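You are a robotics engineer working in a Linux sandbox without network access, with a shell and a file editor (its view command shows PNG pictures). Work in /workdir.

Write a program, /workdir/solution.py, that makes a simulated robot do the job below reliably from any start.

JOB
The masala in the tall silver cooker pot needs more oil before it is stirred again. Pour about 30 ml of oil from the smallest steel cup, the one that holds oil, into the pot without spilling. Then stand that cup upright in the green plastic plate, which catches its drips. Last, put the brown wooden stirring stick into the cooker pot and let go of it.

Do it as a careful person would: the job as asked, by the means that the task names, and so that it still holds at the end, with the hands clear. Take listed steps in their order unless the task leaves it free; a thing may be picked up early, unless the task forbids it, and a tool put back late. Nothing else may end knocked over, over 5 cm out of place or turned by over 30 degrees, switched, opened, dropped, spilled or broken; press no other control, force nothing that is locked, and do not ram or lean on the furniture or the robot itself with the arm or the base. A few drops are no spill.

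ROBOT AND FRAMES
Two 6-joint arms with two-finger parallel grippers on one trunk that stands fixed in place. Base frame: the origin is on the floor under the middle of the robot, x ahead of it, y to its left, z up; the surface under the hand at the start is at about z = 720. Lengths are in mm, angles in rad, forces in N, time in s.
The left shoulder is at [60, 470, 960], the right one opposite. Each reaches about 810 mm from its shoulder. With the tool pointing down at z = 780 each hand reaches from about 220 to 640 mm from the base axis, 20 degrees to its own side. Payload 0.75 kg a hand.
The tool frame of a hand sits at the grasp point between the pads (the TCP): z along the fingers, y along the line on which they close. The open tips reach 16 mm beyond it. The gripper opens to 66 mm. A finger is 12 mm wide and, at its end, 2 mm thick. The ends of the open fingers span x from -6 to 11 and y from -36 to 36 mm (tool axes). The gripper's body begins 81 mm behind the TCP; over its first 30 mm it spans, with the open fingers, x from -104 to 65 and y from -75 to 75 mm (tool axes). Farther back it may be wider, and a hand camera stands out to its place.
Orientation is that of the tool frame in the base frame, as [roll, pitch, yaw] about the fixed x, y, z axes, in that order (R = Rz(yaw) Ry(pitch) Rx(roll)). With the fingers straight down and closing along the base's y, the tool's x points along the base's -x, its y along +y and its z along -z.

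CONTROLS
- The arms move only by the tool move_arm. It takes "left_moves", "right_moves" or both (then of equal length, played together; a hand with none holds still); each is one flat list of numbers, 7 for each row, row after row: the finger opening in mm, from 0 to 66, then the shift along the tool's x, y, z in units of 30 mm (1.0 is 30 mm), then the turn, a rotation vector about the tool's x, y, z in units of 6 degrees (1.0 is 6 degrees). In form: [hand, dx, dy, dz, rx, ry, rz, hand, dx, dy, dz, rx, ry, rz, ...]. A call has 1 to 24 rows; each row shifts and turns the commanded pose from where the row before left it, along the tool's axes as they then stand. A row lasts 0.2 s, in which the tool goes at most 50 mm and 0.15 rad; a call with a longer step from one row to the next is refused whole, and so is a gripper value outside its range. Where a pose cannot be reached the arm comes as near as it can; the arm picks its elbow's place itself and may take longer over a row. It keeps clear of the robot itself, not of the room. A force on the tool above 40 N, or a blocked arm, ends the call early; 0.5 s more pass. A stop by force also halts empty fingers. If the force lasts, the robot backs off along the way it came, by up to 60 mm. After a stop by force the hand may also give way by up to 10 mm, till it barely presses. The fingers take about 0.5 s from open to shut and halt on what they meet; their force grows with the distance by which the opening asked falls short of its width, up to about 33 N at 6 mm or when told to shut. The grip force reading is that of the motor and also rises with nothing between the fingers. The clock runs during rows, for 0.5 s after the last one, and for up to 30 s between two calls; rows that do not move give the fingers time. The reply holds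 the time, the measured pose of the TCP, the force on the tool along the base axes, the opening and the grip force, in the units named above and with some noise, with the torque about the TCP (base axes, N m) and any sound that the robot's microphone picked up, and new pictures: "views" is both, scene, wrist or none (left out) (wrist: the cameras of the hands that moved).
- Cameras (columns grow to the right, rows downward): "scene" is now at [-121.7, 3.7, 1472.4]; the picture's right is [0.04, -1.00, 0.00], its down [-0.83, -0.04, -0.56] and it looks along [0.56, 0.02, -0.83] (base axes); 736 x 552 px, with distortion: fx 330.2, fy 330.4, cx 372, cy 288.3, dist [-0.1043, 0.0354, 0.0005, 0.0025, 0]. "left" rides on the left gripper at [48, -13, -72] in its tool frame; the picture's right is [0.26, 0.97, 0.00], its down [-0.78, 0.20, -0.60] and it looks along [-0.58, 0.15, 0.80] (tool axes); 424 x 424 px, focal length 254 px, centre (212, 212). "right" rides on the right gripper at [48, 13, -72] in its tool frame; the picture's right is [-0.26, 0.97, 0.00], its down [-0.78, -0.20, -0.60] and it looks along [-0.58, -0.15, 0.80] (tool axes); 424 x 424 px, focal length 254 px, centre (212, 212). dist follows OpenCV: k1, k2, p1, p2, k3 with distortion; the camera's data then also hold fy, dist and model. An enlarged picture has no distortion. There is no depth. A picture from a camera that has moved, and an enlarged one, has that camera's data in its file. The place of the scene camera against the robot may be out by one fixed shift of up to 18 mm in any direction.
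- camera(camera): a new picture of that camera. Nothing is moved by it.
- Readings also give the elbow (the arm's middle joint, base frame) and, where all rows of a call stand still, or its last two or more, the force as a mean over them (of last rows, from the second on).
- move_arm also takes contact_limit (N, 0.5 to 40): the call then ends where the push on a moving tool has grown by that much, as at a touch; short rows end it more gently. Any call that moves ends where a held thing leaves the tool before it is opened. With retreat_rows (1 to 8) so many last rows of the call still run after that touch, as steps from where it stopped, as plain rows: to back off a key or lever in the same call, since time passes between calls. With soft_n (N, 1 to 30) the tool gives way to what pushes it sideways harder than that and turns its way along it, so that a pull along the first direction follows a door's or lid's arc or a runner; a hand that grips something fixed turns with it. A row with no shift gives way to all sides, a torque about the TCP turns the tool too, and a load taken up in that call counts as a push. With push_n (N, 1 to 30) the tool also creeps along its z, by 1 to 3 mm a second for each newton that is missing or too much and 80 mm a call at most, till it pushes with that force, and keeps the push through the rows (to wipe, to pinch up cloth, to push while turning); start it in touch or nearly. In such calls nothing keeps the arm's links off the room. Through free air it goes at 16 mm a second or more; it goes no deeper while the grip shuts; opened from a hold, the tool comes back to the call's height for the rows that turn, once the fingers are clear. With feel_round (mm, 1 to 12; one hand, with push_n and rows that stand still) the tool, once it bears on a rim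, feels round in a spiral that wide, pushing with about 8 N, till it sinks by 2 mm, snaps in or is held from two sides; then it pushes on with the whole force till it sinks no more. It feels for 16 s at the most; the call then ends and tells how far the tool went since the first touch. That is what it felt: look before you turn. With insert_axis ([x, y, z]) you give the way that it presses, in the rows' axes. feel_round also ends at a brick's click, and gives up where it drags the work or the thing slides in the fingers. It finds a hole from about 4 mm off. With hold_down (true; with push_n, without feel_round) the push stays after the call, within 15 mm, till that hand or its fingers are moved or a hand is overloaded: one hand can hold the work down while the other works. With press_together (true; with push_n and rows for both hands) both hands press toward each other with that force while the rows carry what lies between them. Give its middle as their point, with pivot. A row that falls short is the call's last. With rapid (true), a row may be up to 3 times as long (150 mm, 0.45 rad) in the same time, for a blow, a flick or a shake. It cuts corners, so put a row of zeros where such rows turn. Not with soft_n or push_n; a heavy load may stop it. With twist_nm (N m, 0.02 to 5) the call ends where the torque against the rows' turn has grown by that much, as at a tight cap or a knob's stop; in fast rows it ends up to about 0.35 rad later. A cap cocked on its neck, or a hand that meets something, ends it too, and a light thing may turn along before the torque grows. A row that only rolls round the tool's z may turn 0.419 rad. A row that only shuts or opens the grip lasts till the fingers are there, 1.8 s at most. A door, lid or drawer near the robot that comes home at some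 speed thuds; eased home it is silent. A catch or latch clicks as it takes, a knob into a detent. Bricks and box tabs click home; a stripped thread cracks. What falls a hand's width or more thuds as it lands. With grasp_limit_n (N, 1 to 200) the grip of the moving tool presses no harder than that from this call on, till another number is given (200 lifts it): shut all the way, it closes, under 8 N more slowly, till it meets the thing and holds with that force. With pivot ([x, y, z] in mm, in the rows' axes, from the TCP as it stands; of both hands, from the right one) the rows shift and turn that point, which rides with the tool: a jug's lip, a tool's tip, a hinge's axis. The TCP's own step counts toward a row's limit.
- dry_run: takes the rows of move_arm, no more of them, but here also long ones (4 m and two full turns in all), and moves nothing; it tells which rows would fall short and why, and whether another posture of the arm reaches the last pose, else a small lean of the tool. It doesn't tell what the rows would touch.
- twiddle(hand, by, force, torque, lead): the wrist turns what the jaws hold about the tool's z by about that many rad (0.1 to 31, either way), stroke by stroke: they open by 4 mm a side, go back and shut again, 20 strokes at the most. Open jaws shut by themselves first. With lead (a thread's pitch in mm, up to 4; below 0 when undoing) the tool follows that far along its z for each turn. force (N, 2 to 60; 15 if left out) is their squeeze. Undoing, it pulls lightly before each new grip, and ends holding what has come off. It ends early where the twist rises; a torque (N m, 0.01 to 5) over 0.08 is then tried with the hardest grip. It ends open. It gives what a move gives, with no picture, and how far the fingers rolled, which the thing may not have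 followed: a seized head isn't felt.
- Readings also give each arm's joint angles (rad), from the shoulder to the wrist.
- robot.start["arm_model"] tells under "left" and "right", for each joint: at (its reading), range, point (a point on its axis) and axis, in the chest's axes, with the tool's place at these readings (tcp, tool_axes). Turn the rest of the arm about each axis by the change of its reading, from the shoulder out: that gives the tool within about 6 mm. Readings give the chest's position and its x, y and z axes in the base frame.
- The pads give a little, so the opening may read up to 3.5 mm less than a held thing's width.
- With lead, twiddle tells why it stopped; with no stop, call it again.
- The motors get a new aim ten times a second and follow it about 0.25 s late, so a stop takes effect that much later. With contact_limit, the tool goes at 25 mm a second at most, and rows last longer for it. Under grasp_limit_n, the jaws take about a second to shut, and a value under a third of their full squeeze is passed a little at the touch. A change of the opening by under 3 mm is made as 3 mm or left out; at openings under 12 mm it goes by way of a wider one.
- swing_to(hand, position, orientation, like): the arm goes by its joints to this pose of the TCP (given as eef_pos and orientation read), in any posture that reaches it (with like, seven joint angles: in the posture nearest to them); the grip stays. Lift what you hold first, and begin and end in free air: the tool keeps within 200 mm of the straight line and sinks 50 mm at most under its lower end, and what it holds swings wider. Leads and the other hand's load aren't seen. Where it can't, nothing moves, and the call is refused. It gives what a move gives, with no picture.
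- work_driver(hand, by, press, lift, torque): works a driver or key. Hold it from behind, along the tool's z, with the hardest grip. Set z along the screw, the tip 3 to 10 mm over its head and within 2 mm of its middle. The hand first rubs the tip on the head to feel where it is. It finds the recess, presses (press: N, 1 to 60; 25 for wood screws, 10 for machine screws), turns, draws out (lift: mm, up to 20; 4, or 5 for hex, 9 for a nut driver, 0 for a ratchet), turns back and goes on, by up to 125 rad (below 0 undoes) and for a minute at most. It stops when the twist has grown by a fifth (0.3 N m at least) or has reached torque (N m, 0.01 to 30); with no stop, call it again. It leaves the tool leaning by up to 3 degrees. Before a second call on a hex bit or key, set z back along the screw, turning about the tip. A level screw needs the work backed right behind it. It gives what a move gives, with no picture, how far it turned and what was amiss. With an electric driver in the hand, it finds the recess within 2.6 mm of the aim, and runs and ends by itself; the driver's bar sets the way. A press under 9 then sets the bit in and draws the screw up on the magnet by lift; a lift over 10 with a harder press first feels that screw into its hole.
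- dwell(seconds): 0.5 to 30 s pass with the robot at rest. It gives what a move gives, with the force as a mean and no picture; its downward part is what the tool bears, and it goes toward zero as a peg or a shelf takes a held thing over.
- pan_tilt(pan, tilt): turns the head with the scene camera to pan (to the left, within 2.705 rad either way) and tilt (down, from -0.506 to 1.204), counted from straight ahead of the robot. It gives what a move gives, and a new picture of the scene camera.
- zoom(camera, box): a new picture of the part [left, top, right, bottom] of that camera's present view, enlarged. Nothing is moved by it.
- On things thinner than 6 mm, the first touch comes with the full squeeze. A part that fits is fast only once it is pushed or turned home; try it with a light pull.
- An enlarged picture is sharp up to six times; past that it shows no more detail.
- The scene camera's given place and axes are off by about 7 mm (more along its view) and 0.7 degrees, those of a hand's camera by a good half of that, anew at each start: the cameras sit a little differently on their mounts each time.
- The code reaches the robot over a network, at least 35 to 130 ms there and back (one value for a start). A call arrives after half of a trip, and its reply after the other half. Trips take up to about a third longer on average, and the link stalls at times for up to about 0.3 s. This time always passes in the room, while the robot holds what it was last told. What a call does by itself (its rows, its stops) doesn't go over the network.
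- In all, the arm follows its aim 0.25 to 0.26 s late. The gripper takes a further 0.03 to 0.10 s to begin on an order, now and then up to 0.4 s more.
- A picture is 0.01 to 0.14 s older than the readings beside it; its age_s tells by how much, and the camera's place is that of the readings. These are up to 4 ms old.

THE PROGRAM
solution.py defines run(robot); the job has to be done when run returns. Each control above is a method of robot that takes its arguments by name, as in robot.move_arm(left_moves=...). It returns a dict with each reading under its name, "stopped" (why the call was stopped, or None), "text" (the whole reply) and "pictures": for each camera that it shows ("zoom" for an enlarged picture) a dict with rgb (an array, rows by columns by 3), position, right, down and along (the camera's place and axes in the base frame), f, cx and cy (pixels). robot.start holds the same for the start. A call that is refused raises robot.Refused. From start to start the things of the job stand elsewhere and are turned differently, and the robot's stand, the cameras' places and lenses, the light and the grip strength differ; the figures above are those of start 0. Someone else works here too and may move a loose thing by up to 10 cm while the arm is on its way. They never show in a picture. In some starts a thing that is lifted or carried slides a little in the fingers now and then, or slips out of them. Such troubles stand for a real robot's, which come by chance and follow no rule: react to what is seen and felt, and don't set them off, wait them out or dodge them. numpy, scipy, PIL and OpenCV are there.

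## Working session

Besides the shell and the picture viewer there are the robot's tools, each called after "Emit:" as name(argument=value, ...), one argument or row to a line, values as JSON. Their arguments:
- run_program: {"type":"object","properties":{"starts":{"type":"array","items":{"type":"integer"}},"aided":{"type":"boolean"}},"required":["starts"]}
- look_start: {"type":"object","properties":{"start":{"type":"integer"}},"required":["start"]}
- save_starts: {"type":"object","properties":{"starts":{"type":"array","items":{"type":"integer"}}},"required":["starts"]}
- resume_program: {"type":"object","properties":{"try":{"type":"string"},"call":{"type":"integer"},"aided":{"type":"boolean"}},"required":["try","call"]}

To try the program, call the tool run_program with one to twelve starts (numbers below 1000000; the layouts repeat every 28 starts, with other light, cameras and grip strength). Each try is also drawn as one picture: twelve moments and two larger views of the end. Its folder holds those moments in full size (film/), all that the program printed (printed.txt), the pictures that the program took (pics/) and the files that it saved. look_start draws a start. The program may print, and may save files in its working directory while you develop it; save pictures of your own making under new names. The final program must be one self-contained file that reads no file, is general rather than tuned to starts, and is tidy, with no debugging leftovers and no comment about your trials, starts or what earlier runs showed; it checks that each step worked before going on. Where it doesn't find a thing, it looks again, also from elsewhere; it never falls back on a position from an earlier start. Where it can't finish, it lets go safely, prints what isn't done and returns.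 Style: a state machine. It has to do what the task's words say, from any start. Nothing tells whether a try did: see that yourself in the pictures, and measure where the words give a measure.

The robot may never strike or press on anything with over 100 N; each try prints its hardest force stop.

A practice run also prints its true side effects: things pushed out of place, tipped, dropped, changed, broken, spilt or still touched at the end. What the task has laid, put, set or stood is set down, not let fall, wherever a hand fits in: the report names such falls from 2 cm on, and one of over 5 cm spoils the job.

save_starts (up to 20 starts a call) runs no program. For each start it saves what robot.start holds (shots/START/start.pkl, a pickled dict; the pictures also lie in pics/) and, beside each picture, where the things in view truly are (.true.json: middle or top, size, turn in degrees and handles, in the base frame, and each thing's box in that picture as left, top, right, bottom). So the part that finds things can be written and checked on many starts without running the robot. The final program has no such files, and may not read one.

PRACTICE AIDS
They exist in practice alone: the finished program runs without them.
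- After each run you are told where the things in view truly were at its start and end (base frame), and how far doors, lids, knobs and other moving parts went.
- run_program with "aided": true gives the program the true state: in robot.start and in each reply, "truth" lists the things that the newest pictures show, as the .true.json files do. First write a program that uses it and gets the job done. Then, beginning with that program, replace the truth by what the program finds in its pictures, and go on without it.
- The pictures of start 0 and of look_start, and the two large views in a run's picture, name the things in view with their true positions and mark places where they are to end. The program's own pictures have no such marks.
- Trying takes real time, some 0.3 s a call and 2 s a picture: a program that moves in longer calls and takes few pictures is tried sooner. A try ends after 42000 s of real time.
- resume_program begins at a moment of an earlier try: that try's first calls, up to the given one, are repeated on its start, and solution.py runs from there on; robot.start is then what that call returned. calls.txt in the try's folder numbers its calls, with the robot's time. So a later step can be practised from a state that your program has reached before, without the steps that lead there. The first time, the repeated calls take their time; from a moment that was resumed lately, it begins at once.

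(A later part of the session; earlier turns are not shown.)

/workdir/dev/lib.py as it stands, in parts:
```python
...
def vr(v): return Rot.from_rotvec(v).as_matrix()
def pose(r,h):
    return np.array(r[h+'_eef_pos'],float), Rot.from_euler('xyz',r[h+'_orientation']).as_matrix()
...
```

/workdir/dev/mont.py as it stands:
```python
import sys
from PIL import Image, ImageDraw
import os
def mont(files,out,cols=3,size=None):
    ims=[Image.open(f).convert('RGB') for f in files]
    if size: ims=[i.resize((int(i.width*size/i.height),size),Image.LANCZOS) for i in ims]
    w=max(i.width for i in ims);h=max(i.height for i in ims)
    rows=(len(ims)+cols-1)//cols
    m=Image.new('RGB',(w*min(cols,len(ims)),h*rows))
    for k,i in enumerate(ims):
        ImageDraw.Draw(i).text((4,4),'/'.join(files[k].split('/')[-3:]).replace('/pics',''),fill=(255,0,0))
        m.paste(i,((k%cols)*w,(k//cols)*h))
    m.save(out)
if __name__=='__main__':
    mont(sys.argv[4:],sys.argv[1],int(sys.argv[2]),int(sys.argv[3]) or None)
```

View /workdir/dev/a.png

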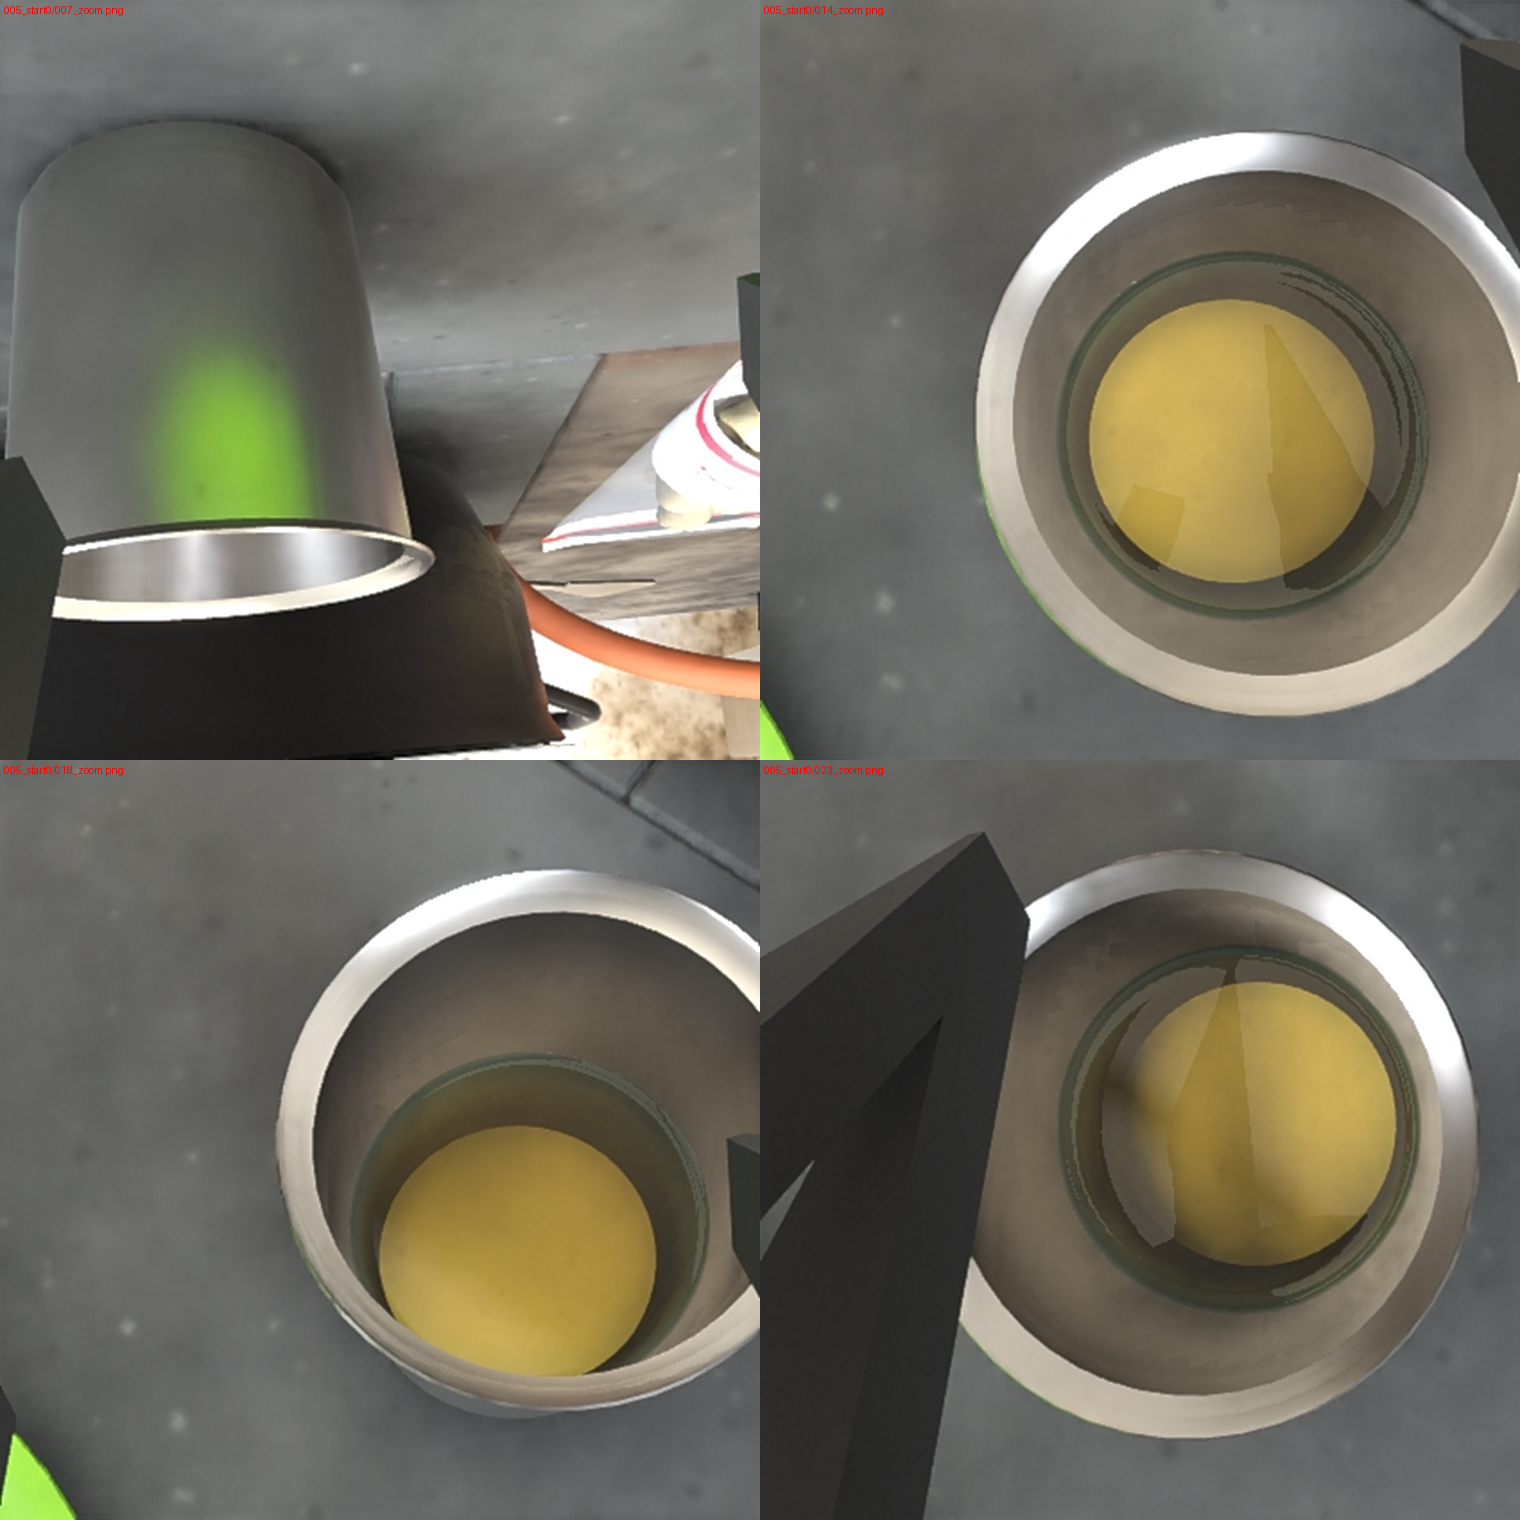

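```bash
cd /workdir; cat > dev/cupgeo.py <<'E'
import sys; sys.path.insert(0,'dev')
from lib import *
from scipy.optimize import least_squares
from scipy.ndimage import map_coordinates, gaussian_filter
# rough ellipses (cx,cy,rx,ry) in the 760 px views: outer, inner, oil, bottom
E={0:[(510,423,295,293),(507,423,254,253),(484,434,185,184),(472,440,143,142)],
   1:[(556,381,279,271),(554,385,240,233),(529,473,180,180),(518,497,138,132)],
   2:[(420,383,297,294),(427,382,256,254),(479,367,181,183),(494,363,142,142)]}
pts={};pics={}
for v in range(3):
    p,R,pic=pickle.load(open(f'runs/005_start0/u{v}.pkl','rb'));pics[v]=pic
    im=pic['rgb'].astype(np.float32);g=gaussian_filter(im,(1,1,0));k=424/760
    vis=cv2.resize(pic['rgb'],(848,848),interpolation=cv2.INTER_CUBIC)
    for j,e in enumerate(E[v]):
        e=np.array(e)*k;t=np.linspace(0,2*np.pi,120,endpoint=False);n=np.stack([np.cos(t),np.sin(t)],1)
        P=e[:2]+n*e[2:];s=np.arange(-5,5.01,.25)
        Q=P[:,None]+n[:,None]*s[None,:,None]
        ch=[g.mean(2),g.mean(2),g[...,0],g[...,0]-g[...,2]][j]
        pr=map_coordinates(ch,[Q[...,1],Q[...,0]],order=3,cval=np.nan,mode='nearest');d=np.gradient(pr,axis=1)*[-1,1,1,-1][j]
        i=np.argmax(d,1);q=Q[np.arange(120),i];ok=(d.max(1)>[2,2,.6,1][j])&(i>0)&(i<len(s)-1)&(q.min(1)>2)&(q.max(1)<421)
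        pts[v,j]=q[ok]
        for a in q[ok]: cv2.circle(vis,(int(a[0]*2+1),int(a[1]*2+1)),1,(255,0,0),-1)
    cv2.imwrite(f'dev/v{v}.png',vis[...,::-1])
def rays(pic,q): 
    return ((q[:,:1]+.5-pic['cx'])/pic['f']*pic['right']+(q[:,1:]+.5-pic['cy'])/pic['f']*pic['down']+pic['along'])
def res(x,hb):
    out=[]
    circ=[(33,62),(x[15],x[16]),(x[17],x[18]),(x[19],hb)]
    for v in range(3):
        c=x[v*5:v*5+3];a=vr([x[v*5+3],x[v*5+4],0])[:,2];pic=pics[v]
        for j,(r,h) in enumerate(circ):
            d=rays(pic,pts[v,j]);c1=c+a*h;t=((c1-pic['position'])@a)/(d@a)
            out.append((np.linalg.norm(pic['position']+d*t[:,None]-c1,axis=1)-r)*pic['f']/t)
    return np.concatenate(out)
for hb in (1,2,3,4,6):
    x=np.array([477,-335,720,0,0]*3+[28.5,61,27,25,24],float)
    s=least_squares(res,x,args=(hb,),loss='cauchy',f_scale=.3)
    print(hb,s.cost,s.x[15:],np.median(abs(s.fun)))
    if hb==2:
      for v in range(3): print(s.x[v*5:v*5+3],deg(s.x[v*5+3:v*5+5]))
E
python3 dev/cupgeo.py; python3 dev/mont.py dev/a.png 3 600 dev/v0.png dev/v1.png dev/v2.png
```

```text
1 45.91756489152785 [29.08 59.34 27.07 23.02 23.47] 0.1912055742561055
2 44.710588561985595 [29.07 59.39 26.97 23.6  23.35] 0.18356221403221953
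[ 476.9  -344.64  719.44] [5.62 1.86]
[ 482.81 -350.27  719.21] [5.9  0.07]
[ 480.35 -336.83  725.19] [7.02 2.8 ]
3 43.58293085437999 [29.05 59.44 26.88 24.17 23.22] 0.1786899410715091
4 42.60971501054869 [29.04 59.5  26.79 24.75 23.1 ] 0.17082861557909834
6 41.37742796019834 [29.01 59.6  26.6  25.91 22.84] 0.1702050691908799
```

View /workdir/dev/a.png

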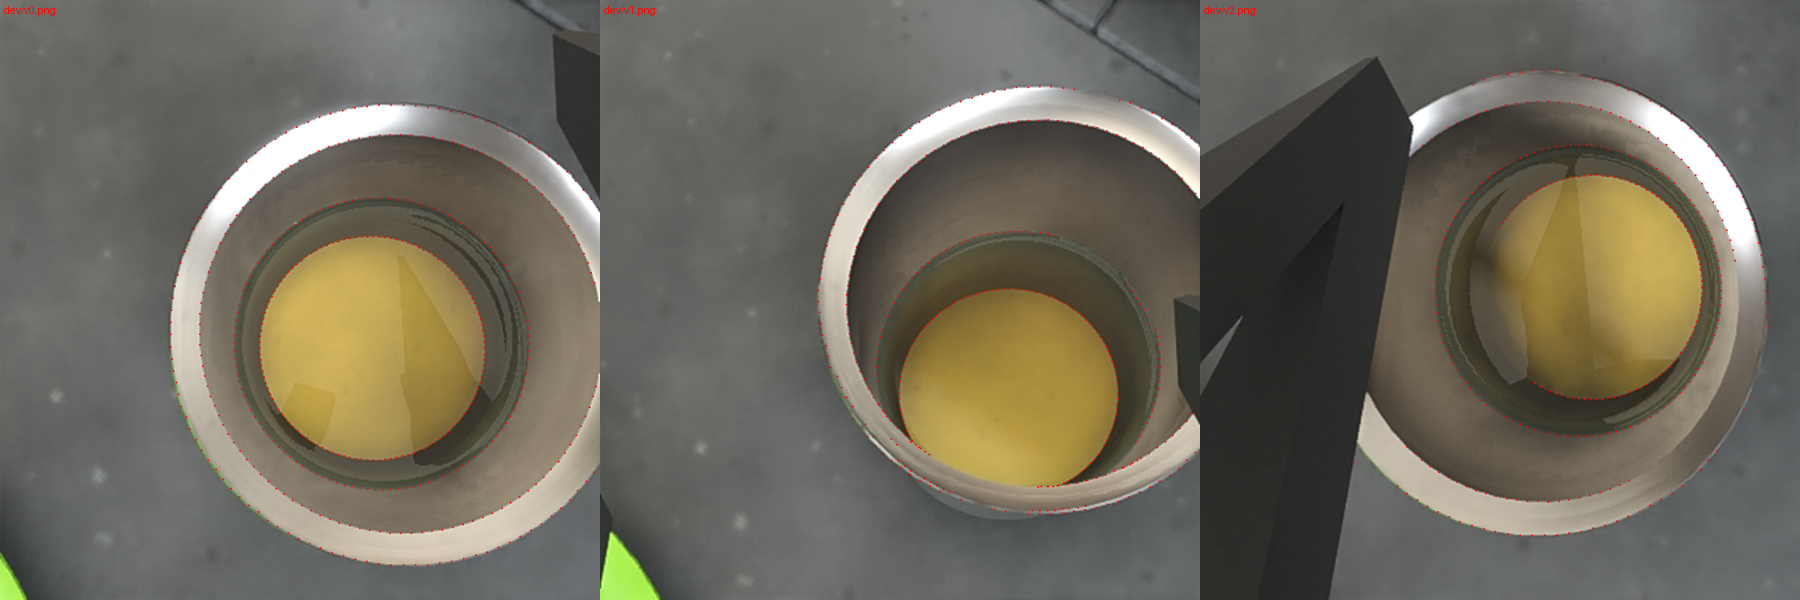

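```bash
cd /workdir; cat > dev/fingcal.py <<'E'
import sys; sys.path.insert(0,'dev')
from lib import *
from scipy.optimize import least_squares
from scipy.ndimage import map_coordinates, gaussian_filter
D=[]
for s in range(28):
    d=pickle.load(open(f'shots/{s}/start.pkl','rb'))
    for h in ('left','right'):
        p,R=pose(d,h);pic=d['pictures'][h]
        D.append(dict(s=s,h=h,pic=pic,c=R.T@(pic['position']-p),M=R.T@np.stack([pic['right'],pic['down'],pic['along']],1),
          g=gaussian_filter(np.log(pic['rgb'].astype(np.float32).mean(2)+10),1.0)))
for h in ('left','right'):
    print(h,np.mean([d['c'] for d in D if d['h']==h],0),np.std([d['c'] for d in D if d['h']==h],0)); print(np.round(np.mean([d['M'] for d in D if d['h']==h],0),4).tolist())
def segs(m):
    xa,xb,sa,sb,t0,so,za,zb=m
    out=[]
    for s in (-1,1):
        A=np.array([xa,s*(33+t0),za]);B=np.array([xb,s*33,zb]);A0=np.array([xa,s*33,za])
        out+=[(A+np.array([sa,s*so,-1])*2,A+np.array([sa,s*so,-1])*30,s,30),(B+(A0-B)*.1,A0+(B-A0)*.15,s,8),(B+np.array([-sb,0,-1])*50,B+np.array([-sb,0,-1])*2,s,40)]
    return out
def model(m):
    P=[];T=[];S=[]
    for a,b,s,n in segs(m):
        t=np.linspace(0,1,n)[:,None];P.append(a+(b-a)*t);T.append(np.tile((b-a)/np.linalg.norm(b-a),(n,1)));S+= [s]*n
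    return np.vstack(P),np.vstack(T),np.array(S)
def proj(d,x,P):
    Q=(P-d['c']-x[:3])@(vr(x[3:6])@d['M']);return Q[:,:2]/Q[:,2:]*d['pic']['f']+211.5
def normals(d,x,P,T,S):
    u=proj(d,x,P);t=proj(d,x,P+T)-u;t/=np.linalg.norm(t,axis=1)[:,None]
    return u,np.stack([-t[:,1],t[:,0]],1)*S[:,None]*-1
m=np.array([8,-3,.26,.44,1.5,.35,16,16])
for d in D:
    P,T,S=model(m);u,n=normals(d,np.zeros(6),P,T,S)
    gy,gx=np.gradient(gaussian_filter(d['g'],2))
    best=(-9,0)
    G=np.stack(np.meshgrid(np.arange(-10,10.1,1),np.arange(-10,10.1,1),np.arange(-9,9.1,1.5)),-1).reshape(-1,3)
    Q=((P-d['c'])@d['M'])[None]-G[:,None];U=np.clip(np.rint(Q[...,:2]/Q[...,2:]*254.4+211.5).astype(int),0,423)
    sc=np.clip(gx[U[...,1],U[...,0]]*n[:,0]+gy[U[...,1],U[...,0]]*n[:,1],-.06,.06).mean(1)
    d['x']=np.r_[d['M']@G[sc.argmax()],0,0,0];d['sc']=sc.max()
print([round(d['sc'],3) for d in D])
for it,w in enumerate((8,5,3,3)):
    P,T,S=model(m)
    for d in D:
        u,n=normals(d,d['x'],P,T,S);s=np.arange(-w,w+.01,.25);Q=u[:,None]+n[:,None]*s[None,:,None]
        g=gaussian_filter(d['pic']['rgb'].astype(np.float32).mean(2),1.0)
        pr=np.gradient(map_coordinates(g,[Q[...,1],Q[...,0]],order=3,mode='nearest'),axis=1);i=pr.argmax(1)
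        d['q']=Q[np.arange(len(u)),i];d['n']=n;d['ok']=(pr.max(1)>.8)&(i>0)&(i<len(s)-1)&(u.min(1)>3)&(u.max(1)<420)
    def res(z):
        P,T,S=model(z[:8]);out=[]
        for k,d in enumerate(D):
            x=z[8+6*k:14+6*k];r=((proj(d,x,P)-d['q'])*d['n']).sum(1)[d['ok']]
            r=np.sign(r)*np.sqrt(np.log1p((r/.4)**2))*.5
            out+=[r,x[:3]/2.5,deg(x[3:])/.25]
        return np.concatenate(out+[[(z[6]+z[7]-32)*.01]])
    s=least_squares(res,np.r_[m,np.concatenate([d['x'] for d in D])],x_scale='jac',max_nfev=12)
    m=s.x[:8]
    for k,d in enumerate(D): d['x']=s.x[8+6*k:14+6*k]
    print(np.round(m,3).tolist(),s.cost,np.mean([d['ok'].mean() for d in D]))
X=np.array([d['x'] for d in D]);print(X.mean(0),X[:,:3].std(0),deg(X[:,3:].std(0)),abs(X[:,:3]).max(0));print(X[:2])
ims=[]
for d in D[:6]:
    im=cv2.resize(d['pic']['rgb'],None,fx=1.5,fy=1.5);P,T,S=model(m)
    for u in proj(d,d['x'],P): cv2.circle(im,(int((u[0]+.5)*1.5),int((u[1]+.5)*1.5)),1,(255,0,0),-1)
    ims.append(im[150:])
cv2.imwrite('dev/a.png',np.vstack([np.hstack(ims[:3]),np.hstack(ims[3:])])[...,::-1])
E
time python3 dev/fingcal.py
```

```text
left [ 48.45 -12.64 -71.35] [0.86 0.98 0.26]
[[0.2562, -0.7757, -0.5767], [0.9666, 0.2056, 0.1528], [0.0001, -0.5966, 0.8025]]
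right [ 48.41  12.87 -73.17] [1.32 1.11 0.61]
[[-0.2557, -0.776, -0.5766], [0.9668, -0.205, -0.1528], [0.0003, -0.5965, 0.8026]]
[np.float64(0.028), np.float64(0.028), np.float64(0.033), np.float64(0.036), np.float64(0.027), np.float64(0.033), np.float64(0.032), np.float64(0.027), np.float64(0.028), np.float64(0.031), np.float64(0.026), np.float64(0.033), np.float64(0.029), np.float64(0.032), np.float64(0.031), np.float64(0.031), np.float64(0.029), np.float64(0.034), np.float64(0.032), np.float64(0.037), np.float64(0.028), np.float64(0.036), np.float64(0.032), np.float64(0.032), np.float64(0.031), np.float64(0.03), np.float64(0.029), np.float64(0.036), np.float64(0.029), np.float64(0.032), np.float64(0.028), np.float64(0.032), np.float64(0.029), np.float64(0.038), np.float64(0.029), np.float64(0.032), np.float64(0.036), np.float64(0.038), np.float64(0.033), np.float64(0.039), np.float64(0.031), np.float64(0.031), np.float64(0.034), np.float64(0.036), np.float64(0.029), np.float64(0.033), np.float64(0.027), np.float64(0.033), np.float64(0.03), np.float64(0.035), np.float64(0.029), np.float64(0.027), np.float64(0.03), np.float64(0.035), np.float64(0.03), np.float64(0.033)]
[9.113, 0.909, 0.208, 0.423, 0.128, 0.416, 15.171, 14.993] 1950.958344926439 0.764194139194139
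[8.762, -0.345, 0.21, 0.319, 0.308, 0.407, 16.282, 16.27] 1313.667353807629 0.7242445054945055
[8.321, -1.719, 0.21, 0.213, 0.765, 0.41, 17.157, 17.136] 763.4774750165642 0.679029304029304
[8.57, -1.742, 0.216, 0.204, -0.204, 0.39, 17.396, 17.39] 768.0820938750547 0.8028846153846152
[ 0.   -0.85 -0.    0.    0.    0.  ] [3.02 2.79 3.84] [0.22 0.17 0.23] [ 9.99  7.64 11.77]
[[-0.54  2.07  0.01 -0.    0.    0.  ]
 [-2.54 -3.78 -5.26 -0.   -0.    0.  ]]
real	0m43.839s
user	0m57.301s
sys	0m0.546s
```

View /workdir/dev/a.png

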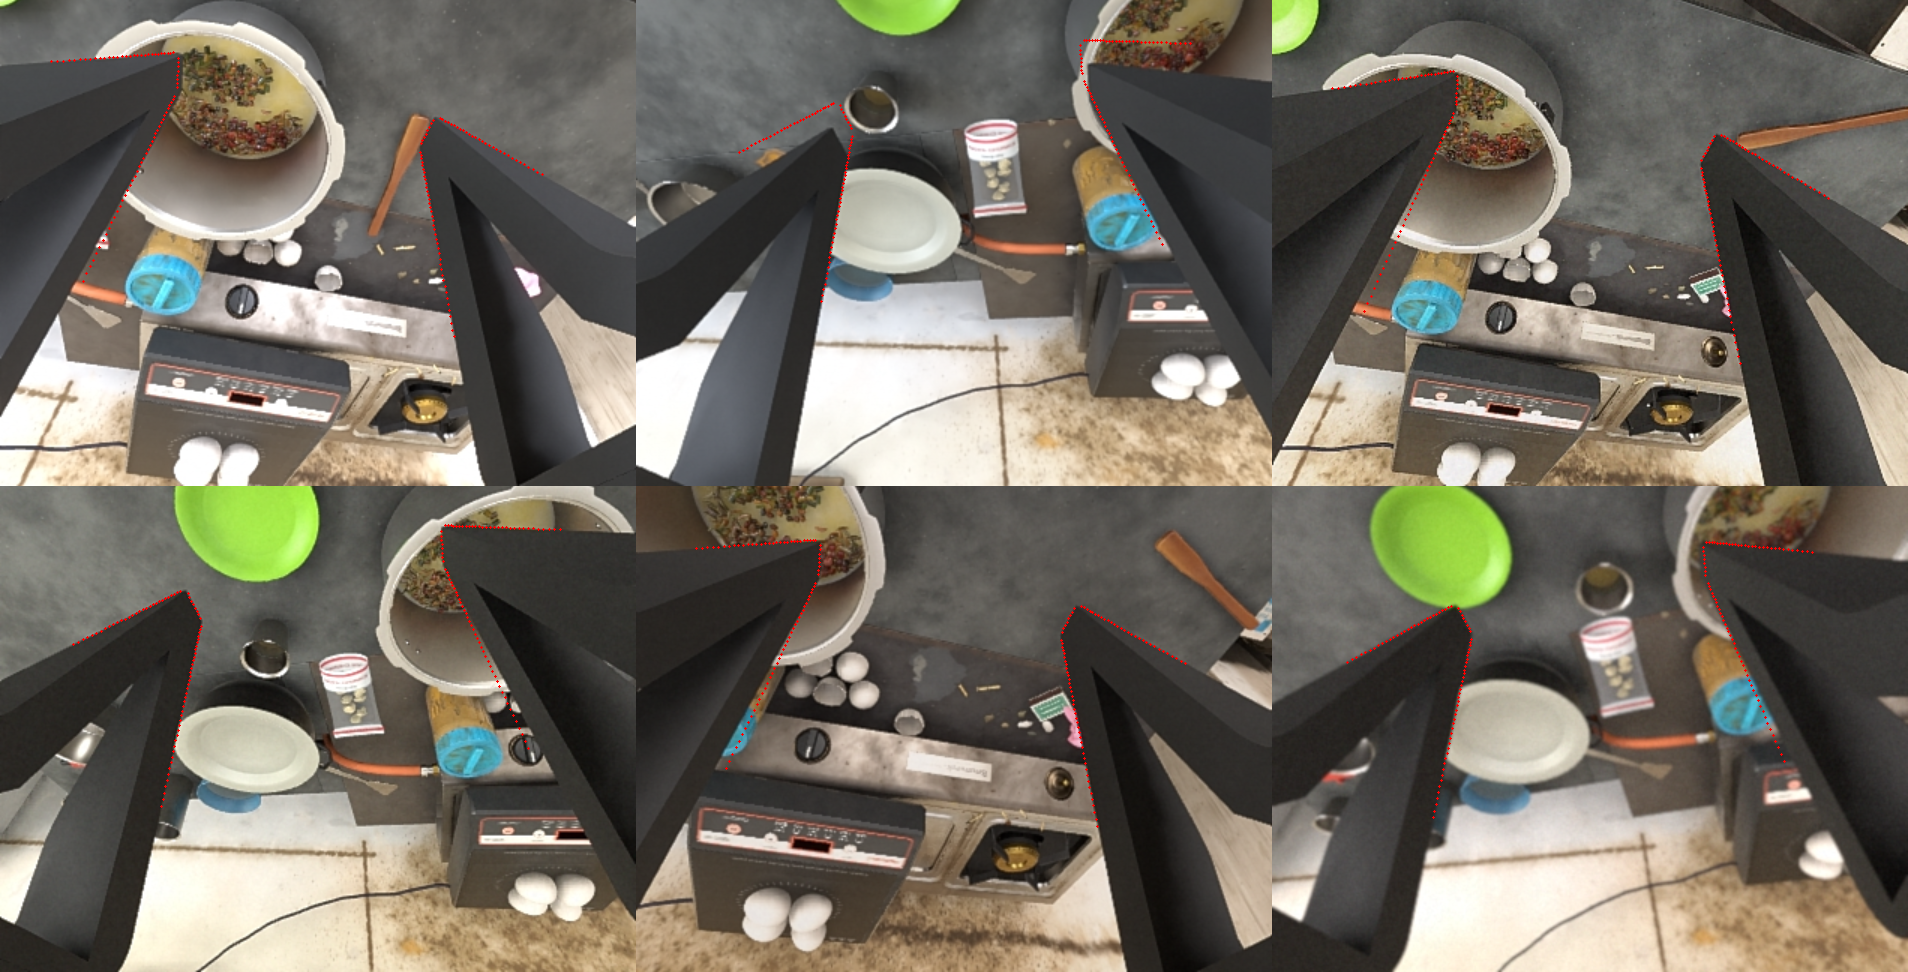

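```bash
cd /workdir; python3 - <<'E'
s=open('dev/fingcal.py').read()
s=s.replace("xa,xb,sa,sb,t0,so,za,zb=m","xa,xb,sa,sb,t0,so,za,zb,si=m").replace("np.array([-sb,0,-1])","np.array([-sb,s*si,-1])")
s=s.replace("m=np.array([8,-3,.26,.44,1.5,.35,16,16])","m=np.array([8,-3,.22,.40,1.,.42,16,16,.09])")
s=s.replace("z[:8]","z[:9]").replace("z[8+6*k:14+6*k]","z[9+6*k:15+6*k]").replace("s.x[:8]","s.x[:9]").replace("s.x[8+6*k:14+6*k]","s.x[9+6*k:15+6*k]")
s=s.replace("print([round(d['sc'],3) for d in D])","").replace("max_nfev=12","max_nfev=20")
s+="\npickle.dump([(d['s'],d['h'],d['c'],d['x']) for d in D],open('dev/fc.pkl','wb'))\nC=np.array([(d['c']+d['x'][:3])*[1,1 if d['h']=='right' else -1,1] for d in D]);print(C.mean(0),C.std(0))"
open('dev/fingcal.py','w').write(s)
E
time python3 dev/fingcal.py
```

```text
left [ 48.45 -12.64 -71.35] [0.86 0.98 0.26]
[[0.2562, -0.7757, -0.5767], [0.9666, 0.2056, 0.1528], [0.0001, -0.5966, 0.8025]]
right [ 48.41  12.87 -73.17] [1.32 1.11 0.61]
[[-0.2557, -0.776, -0.5766], [0.9668, -0.205, -0.1528], [0.0003, -0.5965, 0.8026]]
[7.792, -1.869, 0.206, 0.347, 2.467, 0.417, 17.141, 16.948, 0.095] 1023.102814950675 0.933379120879121
[7.813, -1.945, 0.209, 0.349, 2.472, 0.411, 17.065, 17.116, 0.094] 653.7413971454853 0.9115155677655677
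[7.805, -1.948, 0.208, 0.349, 2.505, 0.413, 17.062, 17.13, 0.094] 474.6002679242347 0.8950320512820513
[7.802, -1.951, 0.208, 0.349, 2.502, 0.414, 17.075, 17.122, 0.095] 474.772049178169 0.894459706959707
[ 0.   -0.92 -0.    0.   -0.    0.  ] [3.06 2.82 4.22] [0.17 0.15 0.2 ] [11.56  8.06 10.88]
[[ 0.07  1.5  -2.1   0.    0.   -0.  ]
 [-0.12 -3.08  2.94 -0.    0.    0.  ]]
[ 48.43  12.79 -72.26] [2.7  2.69 3.89]
real	1m1.046s
user	1m23.401s
sys	0m0.329s
```

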